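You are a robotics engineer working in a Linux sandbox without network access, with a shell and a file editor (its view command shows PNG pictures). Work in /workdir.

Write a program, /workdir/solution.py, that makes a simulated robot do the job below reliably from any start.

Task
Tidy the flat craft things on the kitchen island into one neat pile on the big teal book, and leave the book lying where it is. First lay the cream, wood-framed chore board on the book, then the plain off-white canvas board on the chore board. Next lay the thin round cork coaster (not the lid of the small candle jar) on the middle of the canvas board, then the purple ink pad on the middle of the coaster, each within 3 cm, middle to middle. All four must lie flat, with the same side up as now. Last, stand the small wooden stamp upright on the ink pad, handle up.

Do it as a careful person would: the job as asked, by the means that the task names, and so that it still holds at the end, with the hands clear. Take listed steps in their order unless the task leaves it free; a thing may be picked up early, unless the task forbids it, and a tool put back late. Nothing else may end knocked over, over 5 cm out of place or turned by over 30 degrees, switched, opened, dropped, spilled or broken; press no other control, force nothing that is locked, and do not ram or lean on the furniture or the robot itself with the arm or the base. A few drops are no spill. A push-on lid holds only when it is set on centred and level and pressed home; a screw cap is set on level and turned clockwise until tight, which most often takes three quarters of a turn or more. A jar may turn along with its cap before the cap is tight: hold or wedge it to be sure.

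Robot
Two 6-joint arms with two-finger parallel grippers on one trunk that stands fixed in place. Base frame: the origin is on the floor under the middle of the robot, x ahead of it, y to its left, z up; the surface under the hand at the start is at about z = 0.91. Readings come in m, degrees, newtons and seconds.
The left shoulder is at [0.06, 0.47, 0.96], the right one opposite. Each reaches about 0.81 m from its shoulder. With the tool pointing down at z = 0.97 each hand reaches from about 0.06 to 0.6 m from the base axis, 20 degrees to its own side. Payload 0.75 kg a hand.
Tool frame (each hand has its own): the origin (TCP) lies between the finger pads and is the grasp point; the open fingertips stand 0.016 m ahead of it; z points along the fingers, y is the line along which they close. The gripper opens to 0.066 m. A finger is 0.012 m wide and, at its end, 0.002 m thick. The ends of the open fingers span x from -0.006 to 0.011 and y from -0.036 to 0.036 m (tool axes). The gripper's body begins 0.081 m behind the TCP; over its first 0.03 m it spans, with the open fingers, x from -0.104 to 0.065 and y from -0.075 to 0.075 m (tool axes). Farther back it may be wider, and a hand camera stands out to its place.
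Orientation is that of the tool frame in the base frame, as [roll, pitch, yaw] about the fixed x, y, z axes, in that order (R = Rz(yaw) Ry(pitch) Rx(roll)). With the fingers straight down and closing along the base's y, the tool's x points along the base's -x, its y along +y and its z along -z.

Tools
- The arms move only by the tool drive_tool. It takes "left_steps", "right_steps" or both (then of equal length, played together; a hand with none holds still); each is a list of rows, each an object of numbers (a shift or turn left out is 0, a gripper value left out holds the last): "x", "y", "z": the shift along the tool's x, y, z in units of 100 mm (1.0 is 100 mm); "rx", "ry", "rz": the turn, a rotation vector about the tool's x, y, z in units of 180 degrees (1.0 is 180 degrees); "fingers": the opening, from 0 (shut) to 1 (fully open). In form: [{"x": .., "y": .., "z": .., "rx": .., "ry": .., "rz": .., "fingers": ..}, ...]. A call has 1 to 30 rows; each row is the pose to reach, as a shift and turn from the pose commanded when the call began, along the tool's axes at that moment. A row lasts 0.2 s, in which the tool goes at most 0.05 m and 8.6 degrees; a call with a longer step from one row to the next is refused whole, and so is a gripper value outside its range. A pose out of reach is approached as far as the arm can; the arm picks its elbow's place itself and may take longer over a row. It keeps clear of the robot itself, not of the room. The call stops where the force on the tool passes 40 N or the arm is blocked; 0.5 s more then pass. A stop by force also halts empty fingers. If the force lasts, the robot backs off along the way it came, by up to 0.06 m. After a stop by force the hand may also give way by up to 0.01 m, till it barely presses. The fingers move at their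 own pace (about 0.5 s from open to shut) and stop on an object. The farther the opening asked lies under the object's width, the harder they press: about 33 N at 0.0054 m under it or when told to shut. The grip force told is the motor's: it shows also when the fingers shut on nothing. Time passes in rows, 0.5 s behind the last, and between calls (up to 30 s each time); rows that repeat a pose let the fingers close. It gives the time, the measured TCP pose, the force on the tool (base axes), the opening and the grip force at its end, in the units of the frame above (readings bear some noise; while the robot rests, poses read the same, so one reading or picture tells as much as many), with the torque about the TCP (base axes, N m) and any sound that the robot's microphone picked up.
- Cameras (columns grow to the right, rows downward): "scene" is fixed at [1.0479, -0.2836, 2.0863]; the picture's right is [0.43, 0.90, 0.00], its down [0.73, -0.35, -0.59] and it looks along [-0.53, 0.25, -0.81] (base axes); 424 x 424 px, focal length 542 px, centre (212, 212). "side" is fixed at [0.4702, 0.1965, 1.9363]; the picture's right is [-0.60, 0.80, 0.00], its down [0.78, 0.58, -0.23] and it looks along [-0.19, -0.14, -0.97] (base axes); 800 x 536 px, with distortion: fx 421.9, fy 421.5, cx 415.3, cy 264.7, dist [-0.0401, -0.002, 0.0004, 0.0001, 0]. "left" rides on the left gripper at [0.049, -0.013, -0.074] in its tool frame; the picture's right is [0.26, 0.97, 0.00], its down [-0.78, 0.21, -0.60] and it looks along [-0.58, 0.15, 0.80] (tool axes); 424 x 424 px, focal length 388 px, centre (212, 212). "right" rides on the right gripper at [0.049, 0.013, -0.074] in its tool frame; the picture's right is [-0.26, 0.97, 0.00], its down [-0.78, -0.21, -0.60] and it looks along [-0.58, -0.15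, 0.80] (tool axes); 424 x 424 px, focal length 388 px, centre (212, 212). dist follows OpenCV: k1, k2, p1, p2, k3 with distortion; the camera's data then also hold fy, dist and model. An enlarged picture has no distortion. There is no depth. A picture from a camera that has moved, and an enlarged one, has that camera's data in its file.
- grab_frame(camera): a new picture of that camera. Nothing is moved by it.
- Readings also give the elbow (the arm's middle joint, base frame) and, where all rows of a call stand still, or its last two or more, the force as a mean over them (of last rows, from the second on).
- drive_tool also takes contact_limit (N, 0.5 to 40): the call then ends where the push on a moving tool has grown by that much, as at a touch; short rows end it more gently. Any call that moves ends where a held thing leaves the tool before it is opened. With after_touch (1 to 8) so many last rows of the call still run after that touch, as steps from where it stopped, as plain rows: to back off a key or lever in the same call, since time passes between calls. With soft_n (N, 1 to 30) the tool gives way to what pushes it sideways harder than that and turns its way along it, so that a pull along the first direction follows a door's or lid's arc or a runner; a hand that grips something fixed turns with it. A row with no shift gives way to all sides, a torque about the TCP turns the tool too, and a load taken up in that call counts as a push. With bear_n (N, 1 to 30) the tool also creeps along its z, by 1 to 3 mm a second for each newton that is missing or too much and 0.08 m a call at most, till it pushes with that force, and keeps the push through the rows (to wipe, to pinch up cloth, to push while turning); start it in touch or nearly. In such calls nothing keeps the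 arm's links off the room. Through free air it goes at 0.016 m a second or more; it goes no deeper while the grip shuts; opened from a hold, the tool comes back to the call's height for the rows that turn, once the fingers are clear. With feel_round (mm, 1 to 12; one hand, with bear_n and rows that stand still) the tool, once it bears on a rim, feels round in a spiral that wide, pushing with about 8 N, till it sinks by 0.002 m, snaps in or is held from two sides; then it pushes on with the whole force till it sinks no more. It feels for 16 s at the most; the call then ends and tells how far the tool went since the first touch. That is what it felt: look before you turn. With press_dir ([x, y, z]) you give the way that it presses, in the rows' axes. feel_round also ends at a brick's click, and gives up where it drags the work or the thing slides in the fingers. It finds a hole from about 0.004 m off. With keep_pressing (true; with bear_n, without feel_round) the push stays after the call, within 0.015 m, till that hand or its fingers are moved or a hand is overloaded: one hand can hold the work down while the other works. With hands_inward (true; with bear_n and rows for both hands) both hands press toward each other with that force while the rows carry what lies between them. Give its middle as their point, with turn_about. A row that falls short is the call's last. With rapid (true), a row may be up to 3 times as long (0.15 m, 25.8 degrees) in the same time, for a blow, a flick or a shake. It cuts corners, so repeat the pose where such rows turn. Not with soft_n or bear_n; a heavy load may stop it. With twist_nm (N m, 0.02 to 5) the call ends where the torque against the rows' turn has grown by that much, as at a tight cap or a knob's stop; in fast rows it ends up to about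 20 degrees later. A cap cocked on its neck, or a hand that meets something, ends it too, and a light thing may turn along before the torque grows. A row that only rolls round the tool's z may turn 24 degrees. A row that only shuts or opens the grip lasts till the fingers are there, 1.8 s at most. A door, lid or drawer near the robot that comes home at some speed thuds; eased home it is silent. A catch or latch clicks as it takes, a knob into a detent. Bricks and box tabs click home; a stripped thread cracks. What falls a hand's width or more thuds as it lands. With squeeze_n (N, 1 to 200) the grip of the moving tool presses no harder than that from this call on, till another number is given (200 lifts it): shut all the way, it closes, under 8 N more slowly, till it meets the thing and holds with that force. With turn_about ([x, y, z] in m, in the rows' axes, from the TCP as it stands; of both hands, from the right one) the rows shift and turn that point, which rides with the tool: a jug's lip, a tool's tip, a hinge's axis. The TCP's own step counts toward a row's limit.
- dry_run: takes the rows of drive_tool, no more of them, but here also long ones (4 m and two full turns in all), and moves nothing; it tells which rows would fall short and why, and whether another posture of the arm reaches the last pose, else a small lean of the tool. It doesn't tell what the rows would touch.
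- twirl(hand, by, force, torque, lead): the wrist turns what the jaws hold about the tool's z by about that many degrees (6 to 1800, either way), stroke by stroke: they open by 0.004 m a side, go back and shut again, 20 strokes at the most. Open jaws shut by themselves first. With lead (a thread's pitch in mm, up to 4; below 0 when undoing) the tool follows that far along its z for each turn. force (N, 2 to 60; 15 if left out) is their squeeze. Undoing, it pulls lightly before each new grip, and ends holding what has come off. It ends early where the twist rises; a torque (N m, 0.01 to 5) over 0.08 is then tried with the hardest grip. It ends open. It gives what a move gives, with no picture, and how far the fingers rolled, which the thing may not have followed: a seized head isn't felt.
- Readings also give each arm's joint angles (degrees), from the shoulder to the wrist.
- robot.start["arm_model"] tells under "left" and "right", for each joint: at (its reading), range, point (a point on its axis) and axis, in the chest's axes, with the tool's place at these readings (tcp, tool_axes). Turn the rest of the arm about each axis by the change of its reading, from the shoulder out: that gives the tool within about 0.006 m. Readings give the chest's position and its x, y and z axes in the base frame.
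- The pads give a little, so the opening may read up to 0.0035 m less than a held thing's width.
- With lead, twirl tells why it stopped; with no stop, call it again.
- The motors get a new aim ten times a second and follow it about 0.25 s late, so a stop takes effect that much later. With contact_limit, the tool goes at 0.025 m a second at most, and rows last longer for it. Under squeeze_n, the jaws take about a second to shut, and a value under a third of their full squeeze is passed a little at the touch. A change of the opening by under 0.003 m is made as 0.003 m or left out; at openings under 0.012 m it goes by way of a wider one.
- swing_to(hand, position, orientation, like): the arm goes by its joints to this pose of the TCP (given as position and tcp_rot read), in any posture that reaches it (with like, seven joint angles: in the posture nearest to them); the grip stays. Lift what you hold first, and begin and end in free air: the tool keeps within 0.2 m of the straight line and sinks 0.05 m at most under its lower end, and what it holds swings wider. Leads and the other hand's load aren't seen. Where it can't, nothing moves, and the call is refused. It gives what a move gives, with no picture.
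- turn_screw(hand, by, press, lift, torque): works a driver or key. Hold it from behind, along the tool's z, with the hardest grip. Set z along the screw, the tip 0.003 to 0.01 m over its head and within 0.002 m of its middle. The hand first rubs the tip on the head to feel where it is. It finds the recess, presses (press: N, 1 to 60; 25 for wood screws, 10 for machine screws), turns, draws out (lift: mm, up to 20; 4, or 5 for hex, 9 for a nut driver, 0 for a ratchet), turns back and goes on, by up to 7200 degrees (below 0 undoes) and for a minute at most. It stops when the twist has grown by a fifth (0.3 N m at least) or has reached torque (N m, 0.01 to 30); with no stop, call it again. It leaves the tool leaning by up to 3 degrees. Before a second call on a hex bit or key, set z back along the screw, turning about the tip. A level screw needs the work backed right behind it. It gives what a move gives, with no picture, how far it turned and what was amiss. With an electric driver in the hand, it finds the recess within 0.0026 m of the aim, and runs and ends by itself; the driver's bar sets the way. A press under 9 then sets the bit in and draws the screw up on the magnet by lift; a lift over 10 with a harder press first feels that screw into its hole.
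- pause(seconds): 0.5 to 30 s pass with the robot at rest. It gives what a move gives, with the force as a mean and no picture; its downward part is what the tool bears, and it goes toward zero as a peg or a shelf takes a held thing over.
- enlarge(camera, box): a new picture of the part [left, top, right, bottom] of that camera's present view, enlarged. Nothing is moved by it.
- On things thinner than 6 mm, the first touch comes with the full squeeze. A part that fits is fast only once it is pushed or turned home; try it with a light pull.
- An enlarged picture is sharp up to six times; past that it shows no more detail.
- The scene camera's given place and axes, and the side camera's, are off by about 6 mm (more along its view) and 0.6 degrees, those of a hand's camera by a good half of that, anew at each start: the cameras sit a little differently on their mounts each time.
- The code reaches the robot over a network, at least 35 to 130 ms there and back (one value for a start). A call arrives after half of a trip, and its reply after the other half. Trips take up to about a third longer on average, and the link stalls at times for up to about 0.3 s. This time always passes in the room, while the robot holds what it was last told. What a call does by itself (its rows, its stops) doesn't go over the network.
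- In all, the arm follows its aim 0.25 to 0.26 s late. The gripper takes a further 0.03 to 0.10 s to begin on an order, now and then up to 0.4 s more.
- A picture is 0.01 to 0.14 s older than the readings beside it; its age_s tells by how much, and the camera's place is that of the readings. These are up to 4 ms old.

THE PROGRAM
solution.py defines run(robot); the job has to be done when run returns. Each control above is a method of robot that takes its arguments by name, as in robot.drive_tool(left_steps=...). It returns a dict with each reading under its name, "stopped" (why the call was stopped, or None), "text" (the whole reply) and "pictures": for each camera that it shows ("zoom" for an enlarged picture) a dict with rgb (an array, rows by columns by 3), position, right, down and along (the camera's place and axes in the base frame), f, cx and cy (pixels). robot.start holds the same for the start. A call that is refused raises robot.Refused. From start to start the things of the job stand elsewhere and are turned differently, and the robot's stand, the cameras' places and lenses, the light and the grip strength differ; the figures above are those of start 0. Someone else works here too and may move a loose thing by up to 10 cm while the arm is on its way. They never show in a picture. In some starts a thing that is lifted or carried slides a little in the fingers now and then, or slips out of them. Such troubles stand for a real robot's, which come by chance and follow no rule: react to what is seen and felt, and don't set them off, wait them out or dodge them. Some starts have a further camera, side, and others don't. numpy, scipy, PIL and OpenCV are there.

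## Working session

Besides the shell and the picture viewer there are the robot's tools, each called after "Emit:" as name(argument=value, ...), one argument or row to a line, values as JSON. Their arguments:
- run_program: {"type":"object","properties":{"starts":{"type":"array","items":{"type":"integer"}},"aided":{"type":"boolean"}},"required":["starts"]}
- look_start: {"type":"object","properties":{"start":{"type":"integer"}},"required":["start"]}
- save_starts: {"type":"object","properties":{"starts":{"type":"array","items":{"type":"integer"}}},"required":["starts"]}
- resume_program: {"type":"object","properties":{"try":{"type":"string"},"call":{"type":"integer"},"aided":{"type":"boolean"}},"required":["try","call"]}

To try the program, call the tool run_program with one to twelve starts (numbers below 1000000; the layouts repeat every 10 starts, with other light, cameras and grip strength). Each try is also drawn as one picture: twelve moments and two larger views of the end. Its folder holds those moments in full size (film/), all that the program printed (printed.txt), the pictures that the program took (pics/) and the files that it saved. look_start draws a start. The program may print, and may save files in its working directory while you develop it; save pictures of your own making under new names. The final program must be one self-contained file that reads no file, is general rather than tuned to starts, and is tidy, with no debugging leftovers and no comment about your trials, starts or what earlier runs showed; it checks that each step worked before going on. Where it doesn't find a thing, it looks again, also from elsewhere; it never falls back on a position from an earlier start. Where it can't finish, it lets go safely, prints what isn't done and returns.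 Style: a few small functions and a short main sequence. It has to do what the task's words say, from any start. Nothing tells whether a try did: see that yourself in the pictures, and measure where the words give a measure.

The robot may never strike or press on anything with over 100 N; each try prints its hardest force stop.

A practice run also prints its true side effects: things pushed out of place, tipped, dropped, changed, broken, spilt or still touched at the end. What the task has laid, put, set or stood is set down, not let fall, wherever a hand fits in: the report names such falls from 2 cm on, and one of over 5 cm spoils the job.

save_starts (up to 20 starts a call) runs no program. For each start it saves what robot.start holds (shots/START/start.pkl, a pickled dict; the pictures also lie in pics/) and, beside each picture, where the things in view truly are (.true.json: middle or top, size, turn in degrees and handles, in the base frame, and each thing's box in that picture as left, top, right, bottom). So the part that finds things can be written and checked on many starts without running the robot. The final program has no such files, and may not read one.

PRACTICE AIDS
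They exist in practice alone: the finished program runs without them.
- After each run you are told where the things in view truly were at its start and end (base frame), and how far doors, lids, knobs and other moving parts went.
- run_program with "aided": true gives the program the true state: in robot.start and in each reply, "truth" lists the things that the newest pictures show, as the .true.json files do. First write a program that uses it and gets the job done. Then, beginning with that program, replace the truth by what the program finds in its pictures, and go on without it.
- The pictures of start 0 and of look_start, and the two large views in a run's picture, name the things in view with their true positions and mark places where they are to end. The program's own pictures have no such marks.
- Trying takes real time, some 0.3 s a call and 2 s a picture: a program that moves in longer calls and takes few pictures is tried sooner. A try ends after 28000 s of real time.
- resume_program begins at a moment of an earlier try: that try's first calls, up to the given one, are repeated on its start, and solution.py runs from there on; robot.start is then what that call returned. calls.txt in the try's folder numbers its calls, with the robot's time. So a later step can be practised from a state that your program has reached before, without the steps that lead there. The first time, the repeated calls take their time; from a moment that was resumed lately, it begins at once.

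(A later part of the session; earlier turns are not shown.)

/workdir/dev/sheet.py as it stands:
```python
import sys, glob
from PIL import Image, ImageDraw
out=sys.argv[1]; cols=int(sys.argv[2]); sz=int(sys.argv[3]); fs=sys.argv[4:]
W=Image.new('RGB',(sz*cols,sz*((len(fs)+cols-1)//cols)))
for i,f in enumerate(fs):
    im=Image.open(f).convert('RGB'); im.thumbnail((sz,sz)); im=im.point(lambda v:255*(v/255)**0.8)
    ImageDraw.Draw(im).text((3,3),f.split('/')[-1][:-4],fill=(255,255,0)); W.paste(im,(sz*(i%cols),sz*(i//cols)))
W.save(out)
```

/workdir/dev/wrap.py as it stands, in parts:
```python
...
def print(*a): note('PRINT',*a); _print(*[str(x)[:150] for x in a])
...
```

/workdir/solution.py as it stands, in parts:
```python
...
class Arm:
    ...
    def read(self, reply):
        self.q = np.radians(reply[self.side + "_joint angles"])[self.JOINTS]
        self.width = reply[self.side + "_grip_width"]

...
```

View /tmp/s.png

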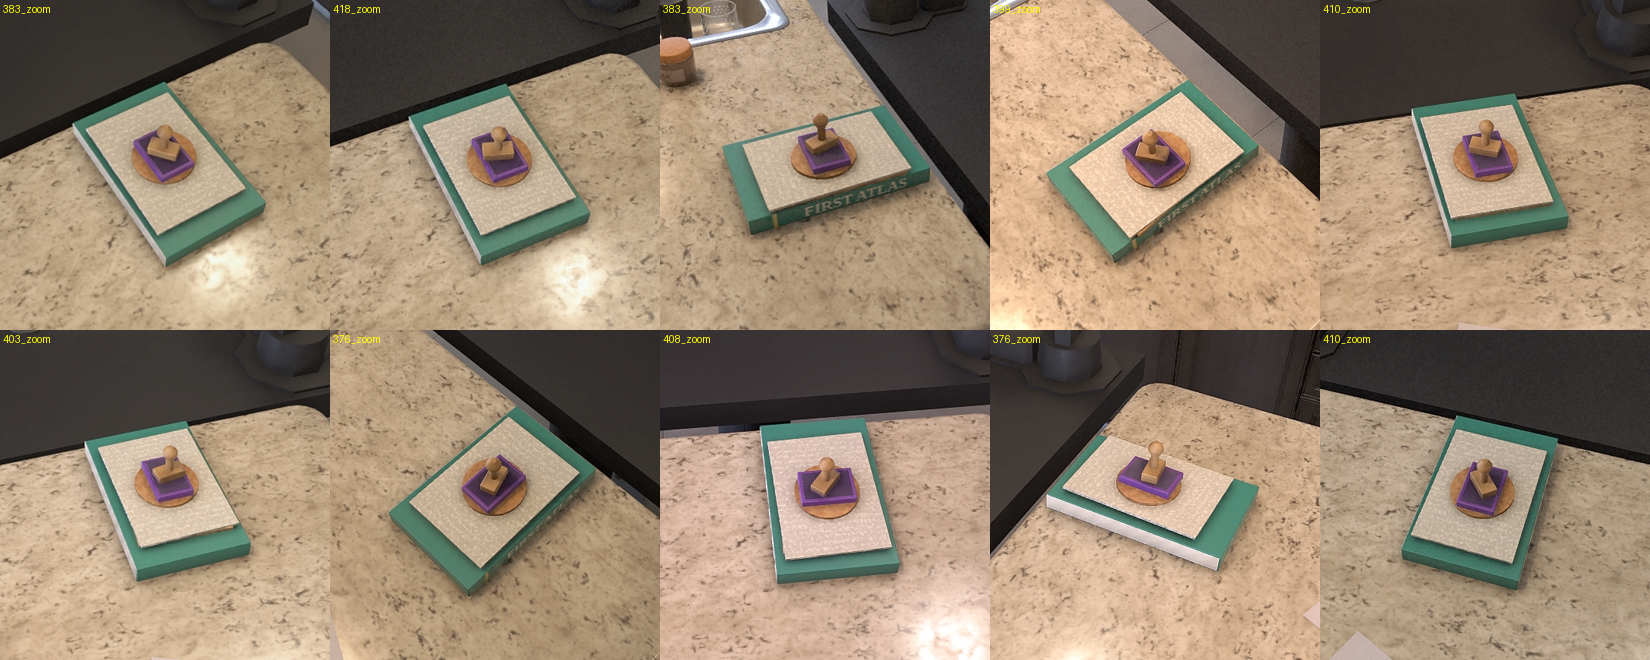

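View /workdir/runs/035_start205/film.png

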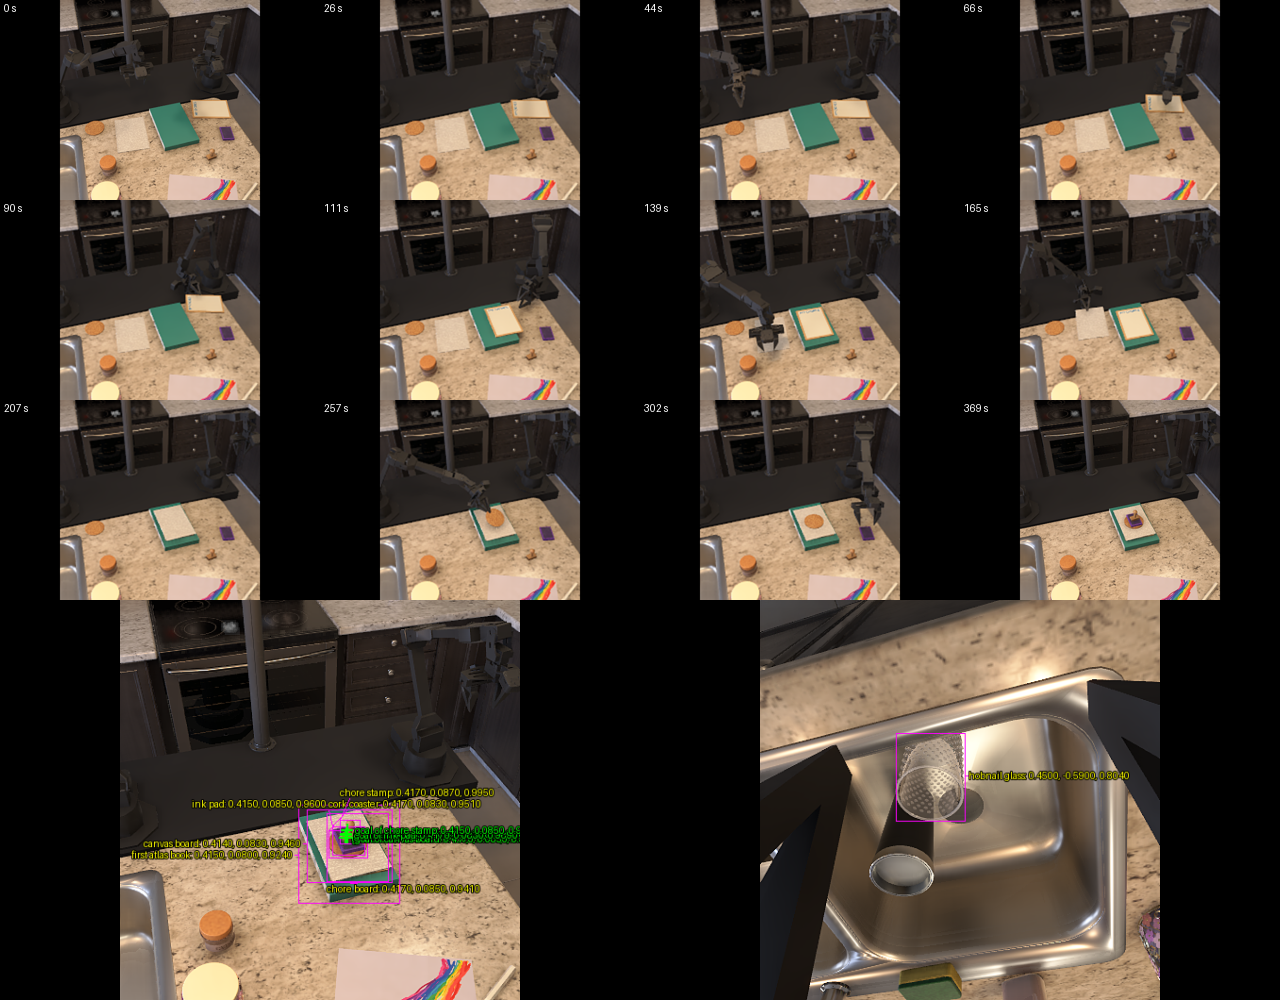

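Emit:
run_program(
  starts=[3010,4121,5232,6343,7454,8565,9676,10787,11898,12909],
  aided=false,
)

```text
start 3010: the program ran to its end; ended at 361 s after 354 calls; force stops 0; side effects: none; picture: runs/036_start3010/film.png
truly, at the start (base frame, m): chore board middle [0.344, 0.251, 0.913], turned 88.0 degrees; first atlas book middle [0.415, 0.08, 0.924], turned -179.0 degrees; canvas board middle [0.39, -0.131, 0.912], turned 162.0 degrees; cork coaster middle [0.324, -0.317, 0.913], turned -85.0 degrees; ink pad middle [0.624, 0.292, 0.916], turned 5.0 degrees; chore stamp middle [0.629, 0.12, 0.939], turned -140.0 degrees; cork candle lid middle [0.58, -0.265, 0.968], turned 90.0 degrees; cedar candle middle [0.58, -0.265, 0.935], turned 115.0 degrees
truly, at the end (base frame, m): chore board middle [0.413, 0.081, 0.941], turned 90.0 degrees; first atlas book middle [0.415, 0.08, 0.924], turned -66.0 degrees; canvas board middle [0.412, 0.08, 0.946], turned 177.0 degrees; cork coaster middle [0.413, 0.082, 0.951], turned -57.0 degrees; ink pad middle [0.415, 0.083, 0.96], turned 1.0 degrees; chore stamp middle [0.415, 0.083, 0.995], turned -140.0 degrees; hobnail glass middle [0.45, -0.59, 0.804], turned 90.0 degrees
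truly, parts that move: thermometer power key slides from 0 (shut) to 2 (open) mm: -0 at the start, -0 to -0 on the way, -0 at the end
Looking again: the chore board has moved.
The pile stands.

start 4121: the program ran to its end; ended at 346 s after 358 calls; force stops 0; side effects: none; picture: runs/036_start4121/film.png
truly, at the start (base frame, m): chore board middle [0.385, 0.262, 0.913], turned 135.0 degrees; first atlas book middle [0.415, 0.03, 0.924], turned -179.0 degrees; canvas board middle [0.384, -0.171, 0.912], turned -179.0 degrees; cork coaster middle [0.45, -0.356, 0.913], turned -31.0 degrees; ink pad middle [0.638, 0.266, 0.916], turned 18.0 degrees; chore stamp middle [0.578, 0.188, 0.939], turned 69.0 degrees; cork candle lid middle [0.58, -0.315, 0.968], turned 90.0 degrees; cedar candle middle [0.58, -0.315, 0.935], turned 115.0 degrees
truly, at the end (base frame, m): chore board middle [0.416, 0.042, 0.941], turned 87.0 degrees; first atlas book middle [0.415, 0.03, 0.924], turned -93.0 degrees; canvas board middle [0.414, 0.041, 0.946], turned -179.0 degrees; cork coaster middle [0.416, 0.042, 0.951], turned -23.0 degrees; ink pad middle [0.419, 0.044, 0.96], turned 1.0 degrees; chore stamp middle [0.419, 0.041, 0.995], turned 66.0 degrees; cork candle lid middle [0.58, -0.315, 0.968], turned 90.0 degrees; cedar candle middle [0.58, -0.315, 0.935], turned 115.0 degrees
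truly, parts that move: thermometer power key slides from 0 (shut) to 2 (open) mm: -0 at the start, -0 to -0 on the way, -0 at the end
Looking again: the chore board has moved.
The pile stands.

start 5232: the program ran to its end; ended at 373 s after 351 calls; force stops 0; side effects: none; picture: runs/036_start5232/film.png
truly, at the start (base frame, m): chore board middle [0.364, 0.285, 0.913], turned 3.0 degrees; first atlas book middle [0.415, 0.08, 0.924], turned -179.0 degrees; canvas board middle [0.342, -0.104, 0.912], turned -4.0 degrees; cork coaster middle [0.384, -0.301, 0.913], turned 79.0 degrees; ink pad middle [0.613, 0.3, 0.916], turned 93.0 degrees; chore stamp middle [0.609, 0.207, 0.939], turned 14.0 degrees; cork candle lid middle [0.58, -0.265, 0.968], turned 90.0 degrees; cedar candle middle [0.58, -0.265, 0.935], turned 115.0 degrees; hobnail glass middle [0.45, -0.59, 0.804], turned 90.0 degrees
truly, at the end (base frame, m): chore board middle [0.413, 0.088, 0.941], turned -91.0 degrees; first atlas book middle [0.415, 0.08, 0.924], turned -80.0 degrees; canvas board middle [0.413, 0.084, 0.946], turned -4.0 degrees; cork coaster middle [0.412, 0.085, 0.951], turned 156.0 degrees; ink pad middle [0.411, 0.084, 0.96], turned 89.0 degrees; chore stamp middle [0.41, 0.085, 0.995], turned 14.0 degrees
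truly, parts that move: thermometer power key slides from 0 (shut) to 2 (open) mm: -0 at the start, -0 to -0 on the way, -0 at the end
Looking again: the chore board has moved.
The pile stands.

start 6343: the program ran to its end; ended at 376 s after 360 calls; force stops 0; side effects: none; picture: runs/036_start6343/film.png
truly, at the start (base frame, m): chore board middle [0.407, 0.263, 0.913], turned 74.0 degrees; first atlas book middle [0.465, 0.03, 0.924], turned -179.0 degrees; canvas board middle [0.446, -0.152, 0.912], turned -2.0 degrees; cork coaster middle [0.382, -0.343, 0.913], turned -135.0 degrees; ink pad middle [0.579, 0.233, 0.916], turned 91.0 degrees; chore stamp middle [0.694, 0.081, 0.939], turned 142.0 degrees; cork candle lid middle [0.63, -0.315, 0.968], turned 90.0 degrees
truly, at the end (base frame, m): chore board middle [0.469, 0.031, 0.941], turned 90.0 degrees; first atlas book middle [0.465, 0.03, 0.924], turned -152.0 degrees; canvas board middle [0.469, 0.031, 0.946], turned -1.0 degrees; cork coaster middle [0.471, 0.031, 0.951], turned -105.0 degrees; ink pad middle [0.471, 0.031, 0.96], turned 91.0 degrees; chore stamp middle [0.47, 0.03, 0.995], turned 127.0 degrees
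truly, parts that move: gadget drawer slides from 0 (shut) to 420 (open) mm: 0 at the start, 0 to 0 on the way, 0 at the end; thermometer power key slides from 0 (shut) to 2 (open) mm: -0 at the start, -0 to -0 on the way, -0 at the end
Looking again: the chore board has moved.
The pile stands.

start 7454: the program ran to its end; ended at 354 s after 341 calls; force stops 0; side effects: none; picture: runs/036_start7454/film.png
truly, at the start (base frame, m): chore board middle [0.338, 0.313, 0.913], turned 155.0 degrees; first atlas book middle [0.415, 0.08, 0.924], turned -179.0 degrees; canvas board middle [0.372, -0.139, 0.912], turned -158.0 degrees; cork coaster middle [0.371, -0.312, 0.913], turned -77.0 degrees; ink pad middle [0.624, 0.288, 0.916], turned 33.0 degrees; chore stamp middle [0.528, 0.281, 0.939], turned 67.0 degrees; cork candle lid middle [0.58, -0.265, 0.968], turned 90.0 degrees; cedar candle middle [0.58, -0.265, 0.935], turned 115.0 degrees
truly, at the end (base frame, m): chore board middle [0.422, 0.078, 0.941], turned 89.0 degrees; first atlas book middle [0.415, 0.08, 0.924], turned 132.0 degrees; canvas board middle [0.419, 0.075, 0.946], turned 179.0 degrees; cork coaster middle [0.421, 0.076, 0.951], turned -50.0 degrees; ink pad middle [0.422, 0.078, 0.96], turned 0.0 degrees; chore stamp middle [0.423, 0.078, 0.995], turned 68.0 degrees
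truly, parts that move: thermometer power key slides from 0 (shut) to 2 (open) mm: -0 at the start, -0 to -0 on the way, -0 at the end
The pile stands.

start 8565: the program ran to its end; ended at 349 s after 352 calls; force stops 0; side effects: none; picture: runs/036_start8565/film.png
truly, at the start (base frame, m): chore board middle [0.351, 0.315, 0.913], turned 163.0 degrees; first atlas book middle [0.415, 0.08, 0.924], turned -179.0 degrees; canvas board middle [0.402, -0.129, 0.912], turned -6.0 degrees; cork coaster middle [0.313, -0.296, 0.913], turned -3.0 degrees; ink pad middle [0.537, 0.316, 0.916], turned -13.0 degrees; chore stamp middle [0.642, 0.184, 0.939], turned 97.0 degrees; cork candle lid middle [0.58, -0.265, 0.968], turned 90.0 degrees; cedar candle middle [0.58, -0.265, 0.935], turned 115.0 degrees; hobnail glass middle [0.45, -0.59, 0.804], turned 90.0 degrees
truly, at the end (base frame, m): chore board middle [0.415, 0.08, 0.941], turned 89.0 degrees; first atlas book middle [0.415, 0.08, 0.924], turned 87.0 degrees; canvas board middle [0.413, 0.078, 0.946], turned 0.0 degrees; cork coaster middle [0.417, 0.077, 0.951], turned 19.0 degrees; ink pad middle [0.415, 0.075, 0.96], turned -1.0 degrees; chore stamp middle [0.416, 0.074, 0.995], turned 97.0 degrees; hobnail glass middle [0.45, -0.59, 0.804], turned 90.0 degrees
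truly, parts that move: thermometer power key slides from 0 (shut) to 2 (open) mm: -0 at the start, -0 to -0 on the way, -0 at the end
The pile stands.

start 9676: the program ran to its end; ended at 360 s after 349 calls; force stops 0; side effects: none; picture: runs/036_start9676/film.png
truly, at the start (base frame, m): chore board middle [0.379, 0.367, 0.913], turned 71.0 degrees; first atlas book middle [0.415, 0.13, 0.924], turned -179.0 degrees; canvas board middle [0.372, -0.069, 0.912], turned -179.0 degrees; cork coaster middle [0.452, -0.271, 0.915], turned -84.0 degrees; ink pad middle [0.615, 0.365, 0.916], turned 18.0 degrees; chore stamp middle [0.598, 0.171, 0.939], turned 19.0 degrees; cork candle lid middle [0.58, -0.215, 0.968], turned 90.0 degrees; cedar candle middle [0.58, -0.215, 0.935], turned 115.0 degrees
truly, at the end (base frame, m): chore board middle [0.411, 0.132, 0.941], turned 90.0 degrees; first atlas book middle [0.415, 0.13, 0.924], turned -64.0 degrees; canvas board middle [0.411, 0.134, 0.946], turned -178.0 degrees; cork coaster middle [0.411, 0.131, 0.951], turned -83.0 degrees; ink pad middle [0.412, 0.134, 0.96], turned 1.0 degrees; chore stamp middle [0.411, 0.135, 0.995], turned 19.0 degrees; hobnail glass middle [0.45, -0.54, 0.804], turned 90.0 degrees
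truly, parts that move: thermometer power key slides from 0 (shut) to 2 (open) mm: -0 at the start, -0 to -0 on the way, -0 at the end
The pile stands.

start 10787: the program ran to its end; ended at 346 s after 353 calls; force stops 0; side effects: none; picture: runs/036_start10787/film.png
truly, at the start (base frame, m): chore board middle [0.418, 0.318, 0.913], turned 128.0 degrees; first atlas book middle [0.465, 0.08, 0.924], turned -179.0 degrees; canvas board middle [0.419, -0.124, 0.912], turned 168.0 degrees; cork coaster middle [0.423, -0.301, 0.913], turned 98.0 degrees; ink pad middle [0.611, 0.287, 0.916], turned 130.0 degrees; chore stamp middle [0.705, 0.272, 0.939], turned 140.0 degrees; cork candle lid middle [0.63, -0.265, 0.968], turned 90.0 degrees; hobnail glass middle [0.5, -0.59, 0.804], turned 90.0 degrees
truly, at the end (base frame, m): chore board middle [0.472, 0.079, 0.941], turned 89.0 degrees; first atlas book middle [0.465, 0.08, 0.924], turned 149.0 degrees; canvas board middle [0.472, 0.078, 0.946], turned -178.0 degrees; cork coaster middle [0.475, 0.078, 0.951], turned 94.0 degrees; ink pad middle [0.476, 0.077, 0.96], turned 89.0 degrees; chore stamp middle [0.475, 0.074, 0.995], turned 140.0 degrees
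truly, parts that move: gadget drawer slides from 0 (shut) to 420 (open) mm: 0 at the start, 0 to 0 on the way, 0 at the end; thermometer power key slides from 0 (shut) to 2 (open) mm: -0 at the start, -0 to -0 on the way, -0 at the end
The pile stands.

start 11898: the program ran to its end; ended at 353 s after 353 calls; force stops 0; side effects: none; picture: runs/036_start11898/film.png
truly, at the start (base frame, m): chore board middle [0.418, 0.302, 0.913], turned -29.0 degrees; first atlas book middle [0.415, 0.08, 0.924], turned -179.0 degrees; canvas board middle [0.372, -0.107, 0.912], turned 180.0 degrees; cork coaster middle [0.419, -0.309, 0.913], turned 84.0 degrees; ink pad middle [0.619, 0.329, 0.916], turned -38.0 degrees; chore stamp middle [0.575, 0.242, 0.939], turned 96.0 degrees; cork candle lid middle [0.58, -0.265, 0.968], turned 90.0 degrees; cedar candle middle [0.58, -0.265, 0.935], turned 115.0 degrees
truly, at the end (base frame, m): chore board middle [0.419, 0.08, 0.941], turned -91.0 degrees; first atlas book middle [0.415, 0.08, 0.924], turned 175.0 degrees; canvas board middle [0.419, 0.08, 0.946], turned -179.0 degrees; cork coaster middle [0.421, 0.082, 0.951], turned 129.0 degrees; ink pad middle [0.421, 0.081, 0.96], turned 0.0 degrees; chore stamp middle [0.421, 0.079, 0.995], turned 95.0 degrees; hobnail glass middle [0.45, -0.59, 0.804], turned 90.0 degrees
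truly, parts that move: thermometer power key slides from 0 (shut) to 2 (open) mm: -0 at the start, -0 to -0 on the way, -0 at the end
The pile stands.

start 12909: the program ran to its end; ended at 380 s after 360 calls; force stops 0; side effects: none; picture: runs/036_start12909/film.png
truly, at the start (base frame, m): chore board middle [0.404, 0.263, 0.913], turned -106.0 degrees; first atlas book middle [0.415, 0.03, 0.924], turned -179.0 degrees; canvas board middle [0.39, -0.19, 0.912], turned 90.0 degrees; cork coaster middle [0.448, -0.356, 0.913], turned 84.0 degrees; ink pad middle [0.662, 0.242, 0.916], turned -154.0 degrees; chore stamp middle [0.624, 0.113, 0.939], turned 41.0 degrees; cork candle lid middle [0.58, -0.315, 0.968], turned 90.0 degrees; cedar candle middle [0.58, -0.315, 0.935], turned 115.0 degrees
truly, at the end (base frame, m): chore board middle [0.417, 0.03, 0.941], turned -91.0 degrees; first atlas book middle [0.415, 0.03, 0.924], turned 154.0 degrees; canvas board middle [0.423, 0.026, 0.946], turned 176.0 degrees; cork coaster middle [0.429, 0.027, 0.951], turned 106.0 degrees; ink pad middle [0.431, 0.028, 0.96], turned -180.0 degrees; chore stamp middle [0.432, 0.027, 0.995], turned 42.0 degrees; cork candle lid middle [0.58, -0.315, 0.968], turned 90.0 degrees; cedar candle middle [0.58, -0.315, 0.935], turned 115.0 degrees
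truly, parts that move: thermometer power key slides from 0 (shut) to 2 (open) mm: -0 at the start, -0 to -0 on the way, -0 at the end
The pile stands.
```

```bash
cd /workdir; python3 dev/sheet.py /tmp/s.png 5 330 $(for d in runs/036_*; do ls $d/pics/*_zoom.png | tail -1; done); md5sum solution.py runs/035_start200/solution.py runs/036_start3010/solution.py; python3 dev/lint.py
```

```text
30ea94b751e306d4473b0e805c61a1df  solution.py
30ea94b751e306d4473b0e805c61a1df  runs/035_start200/solution.py
30ea94b751e306d4473b0e805c61a1df  runs/036_start3010/solution.py
lines 1368 longest 120
undefined []
unused ['_']
unused attrs set()
leftovers []
```

View /tmp/s.png

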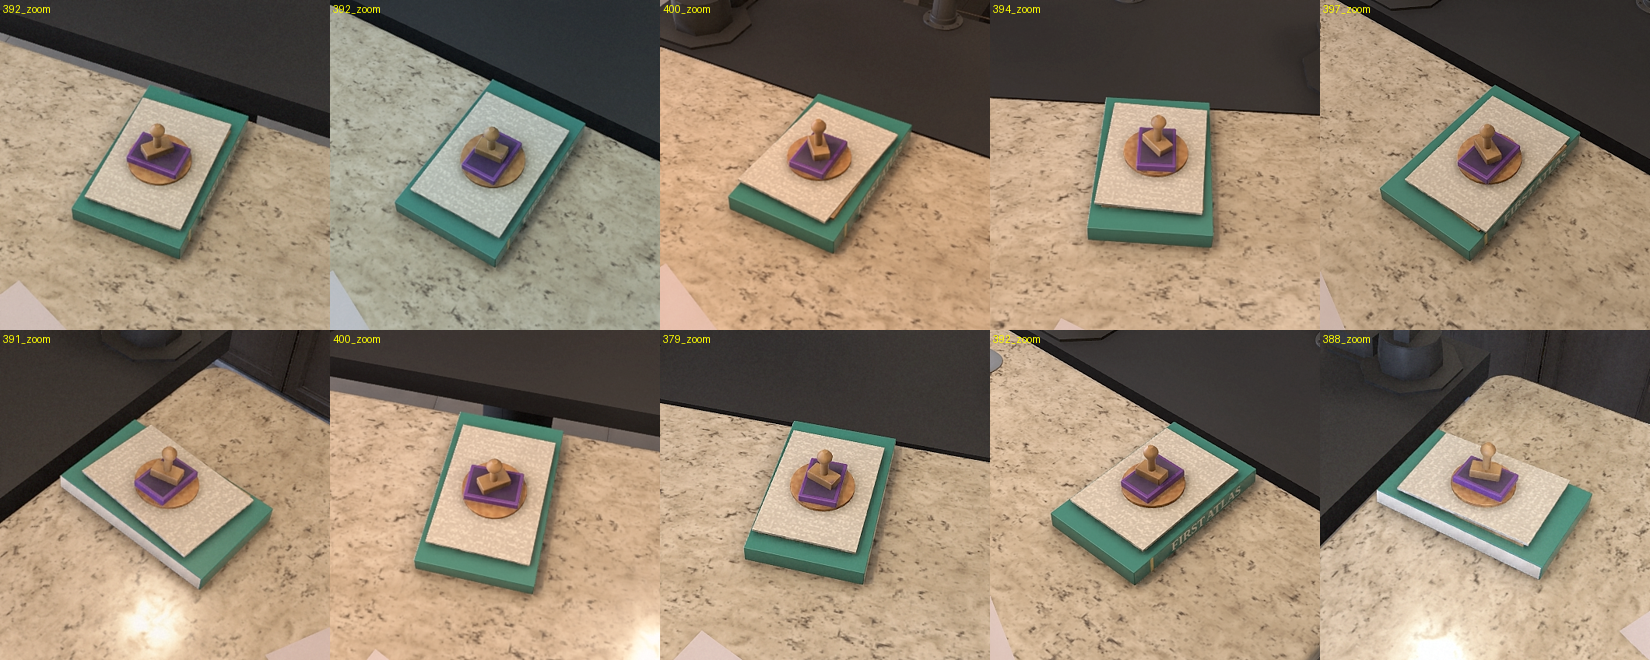

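```bash
cd /workdir && md5sum solution.py dev/old/final_v6.py && wc -l solution.py && python3 -c "import ast;ast.parse(open('solution.py').read());print('parses')" && echo '--- file access / truth / debug leftovers:' && (grep -nE "\bopen\(|pickle|np\.load|np\.save|imread|imwrite|truth|TODO|DEBUG" solution.py || echo none) && echo '--- imports and prints:' && grep -nE "^(import|from) |print\(" solution.py && echo '--- main:' && sed -n '/^def run(/,$p' solution.py
```

```text
30ea94b751e306d4473b0e805c61a1df  solution.py
30ea94b751e306d4473b0e805c61a1df  dev/old/final_v6.py
1368 solution.py
parses
--- file access / truth / debug leftovers:
none
--- imports and prints:
6:import heapq
7:import itertools
8:import math
9:from contextlib import suppress
10:from functools import partial
12:import cv2
13:import numpy as np
14:from scipy.optimize import least_squares, linprog
15:from scipy.spatial.transform import Rotation
1355:            print(f"Looking again: {trouble}.")
1364:        print("The pile stands.")
1366:        print(f"Not finished, as {trouble}. Still to go on the pile: {', '.join(PILE[bench.layers:])}.")
--- main:
def run(robot):
    bench = Bench(robot)
    try:
        bench.survey()
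        build_pile(bench)
        print("The pile stands.")
    except (Trouble, robot.Refused) as trouble:
        print(f"Not finished, as {trouble}. Still to go on the pile: {', '.join(PILE[bench.layers:])}.")
        with suppress(Trouble):
            bench.park()
```

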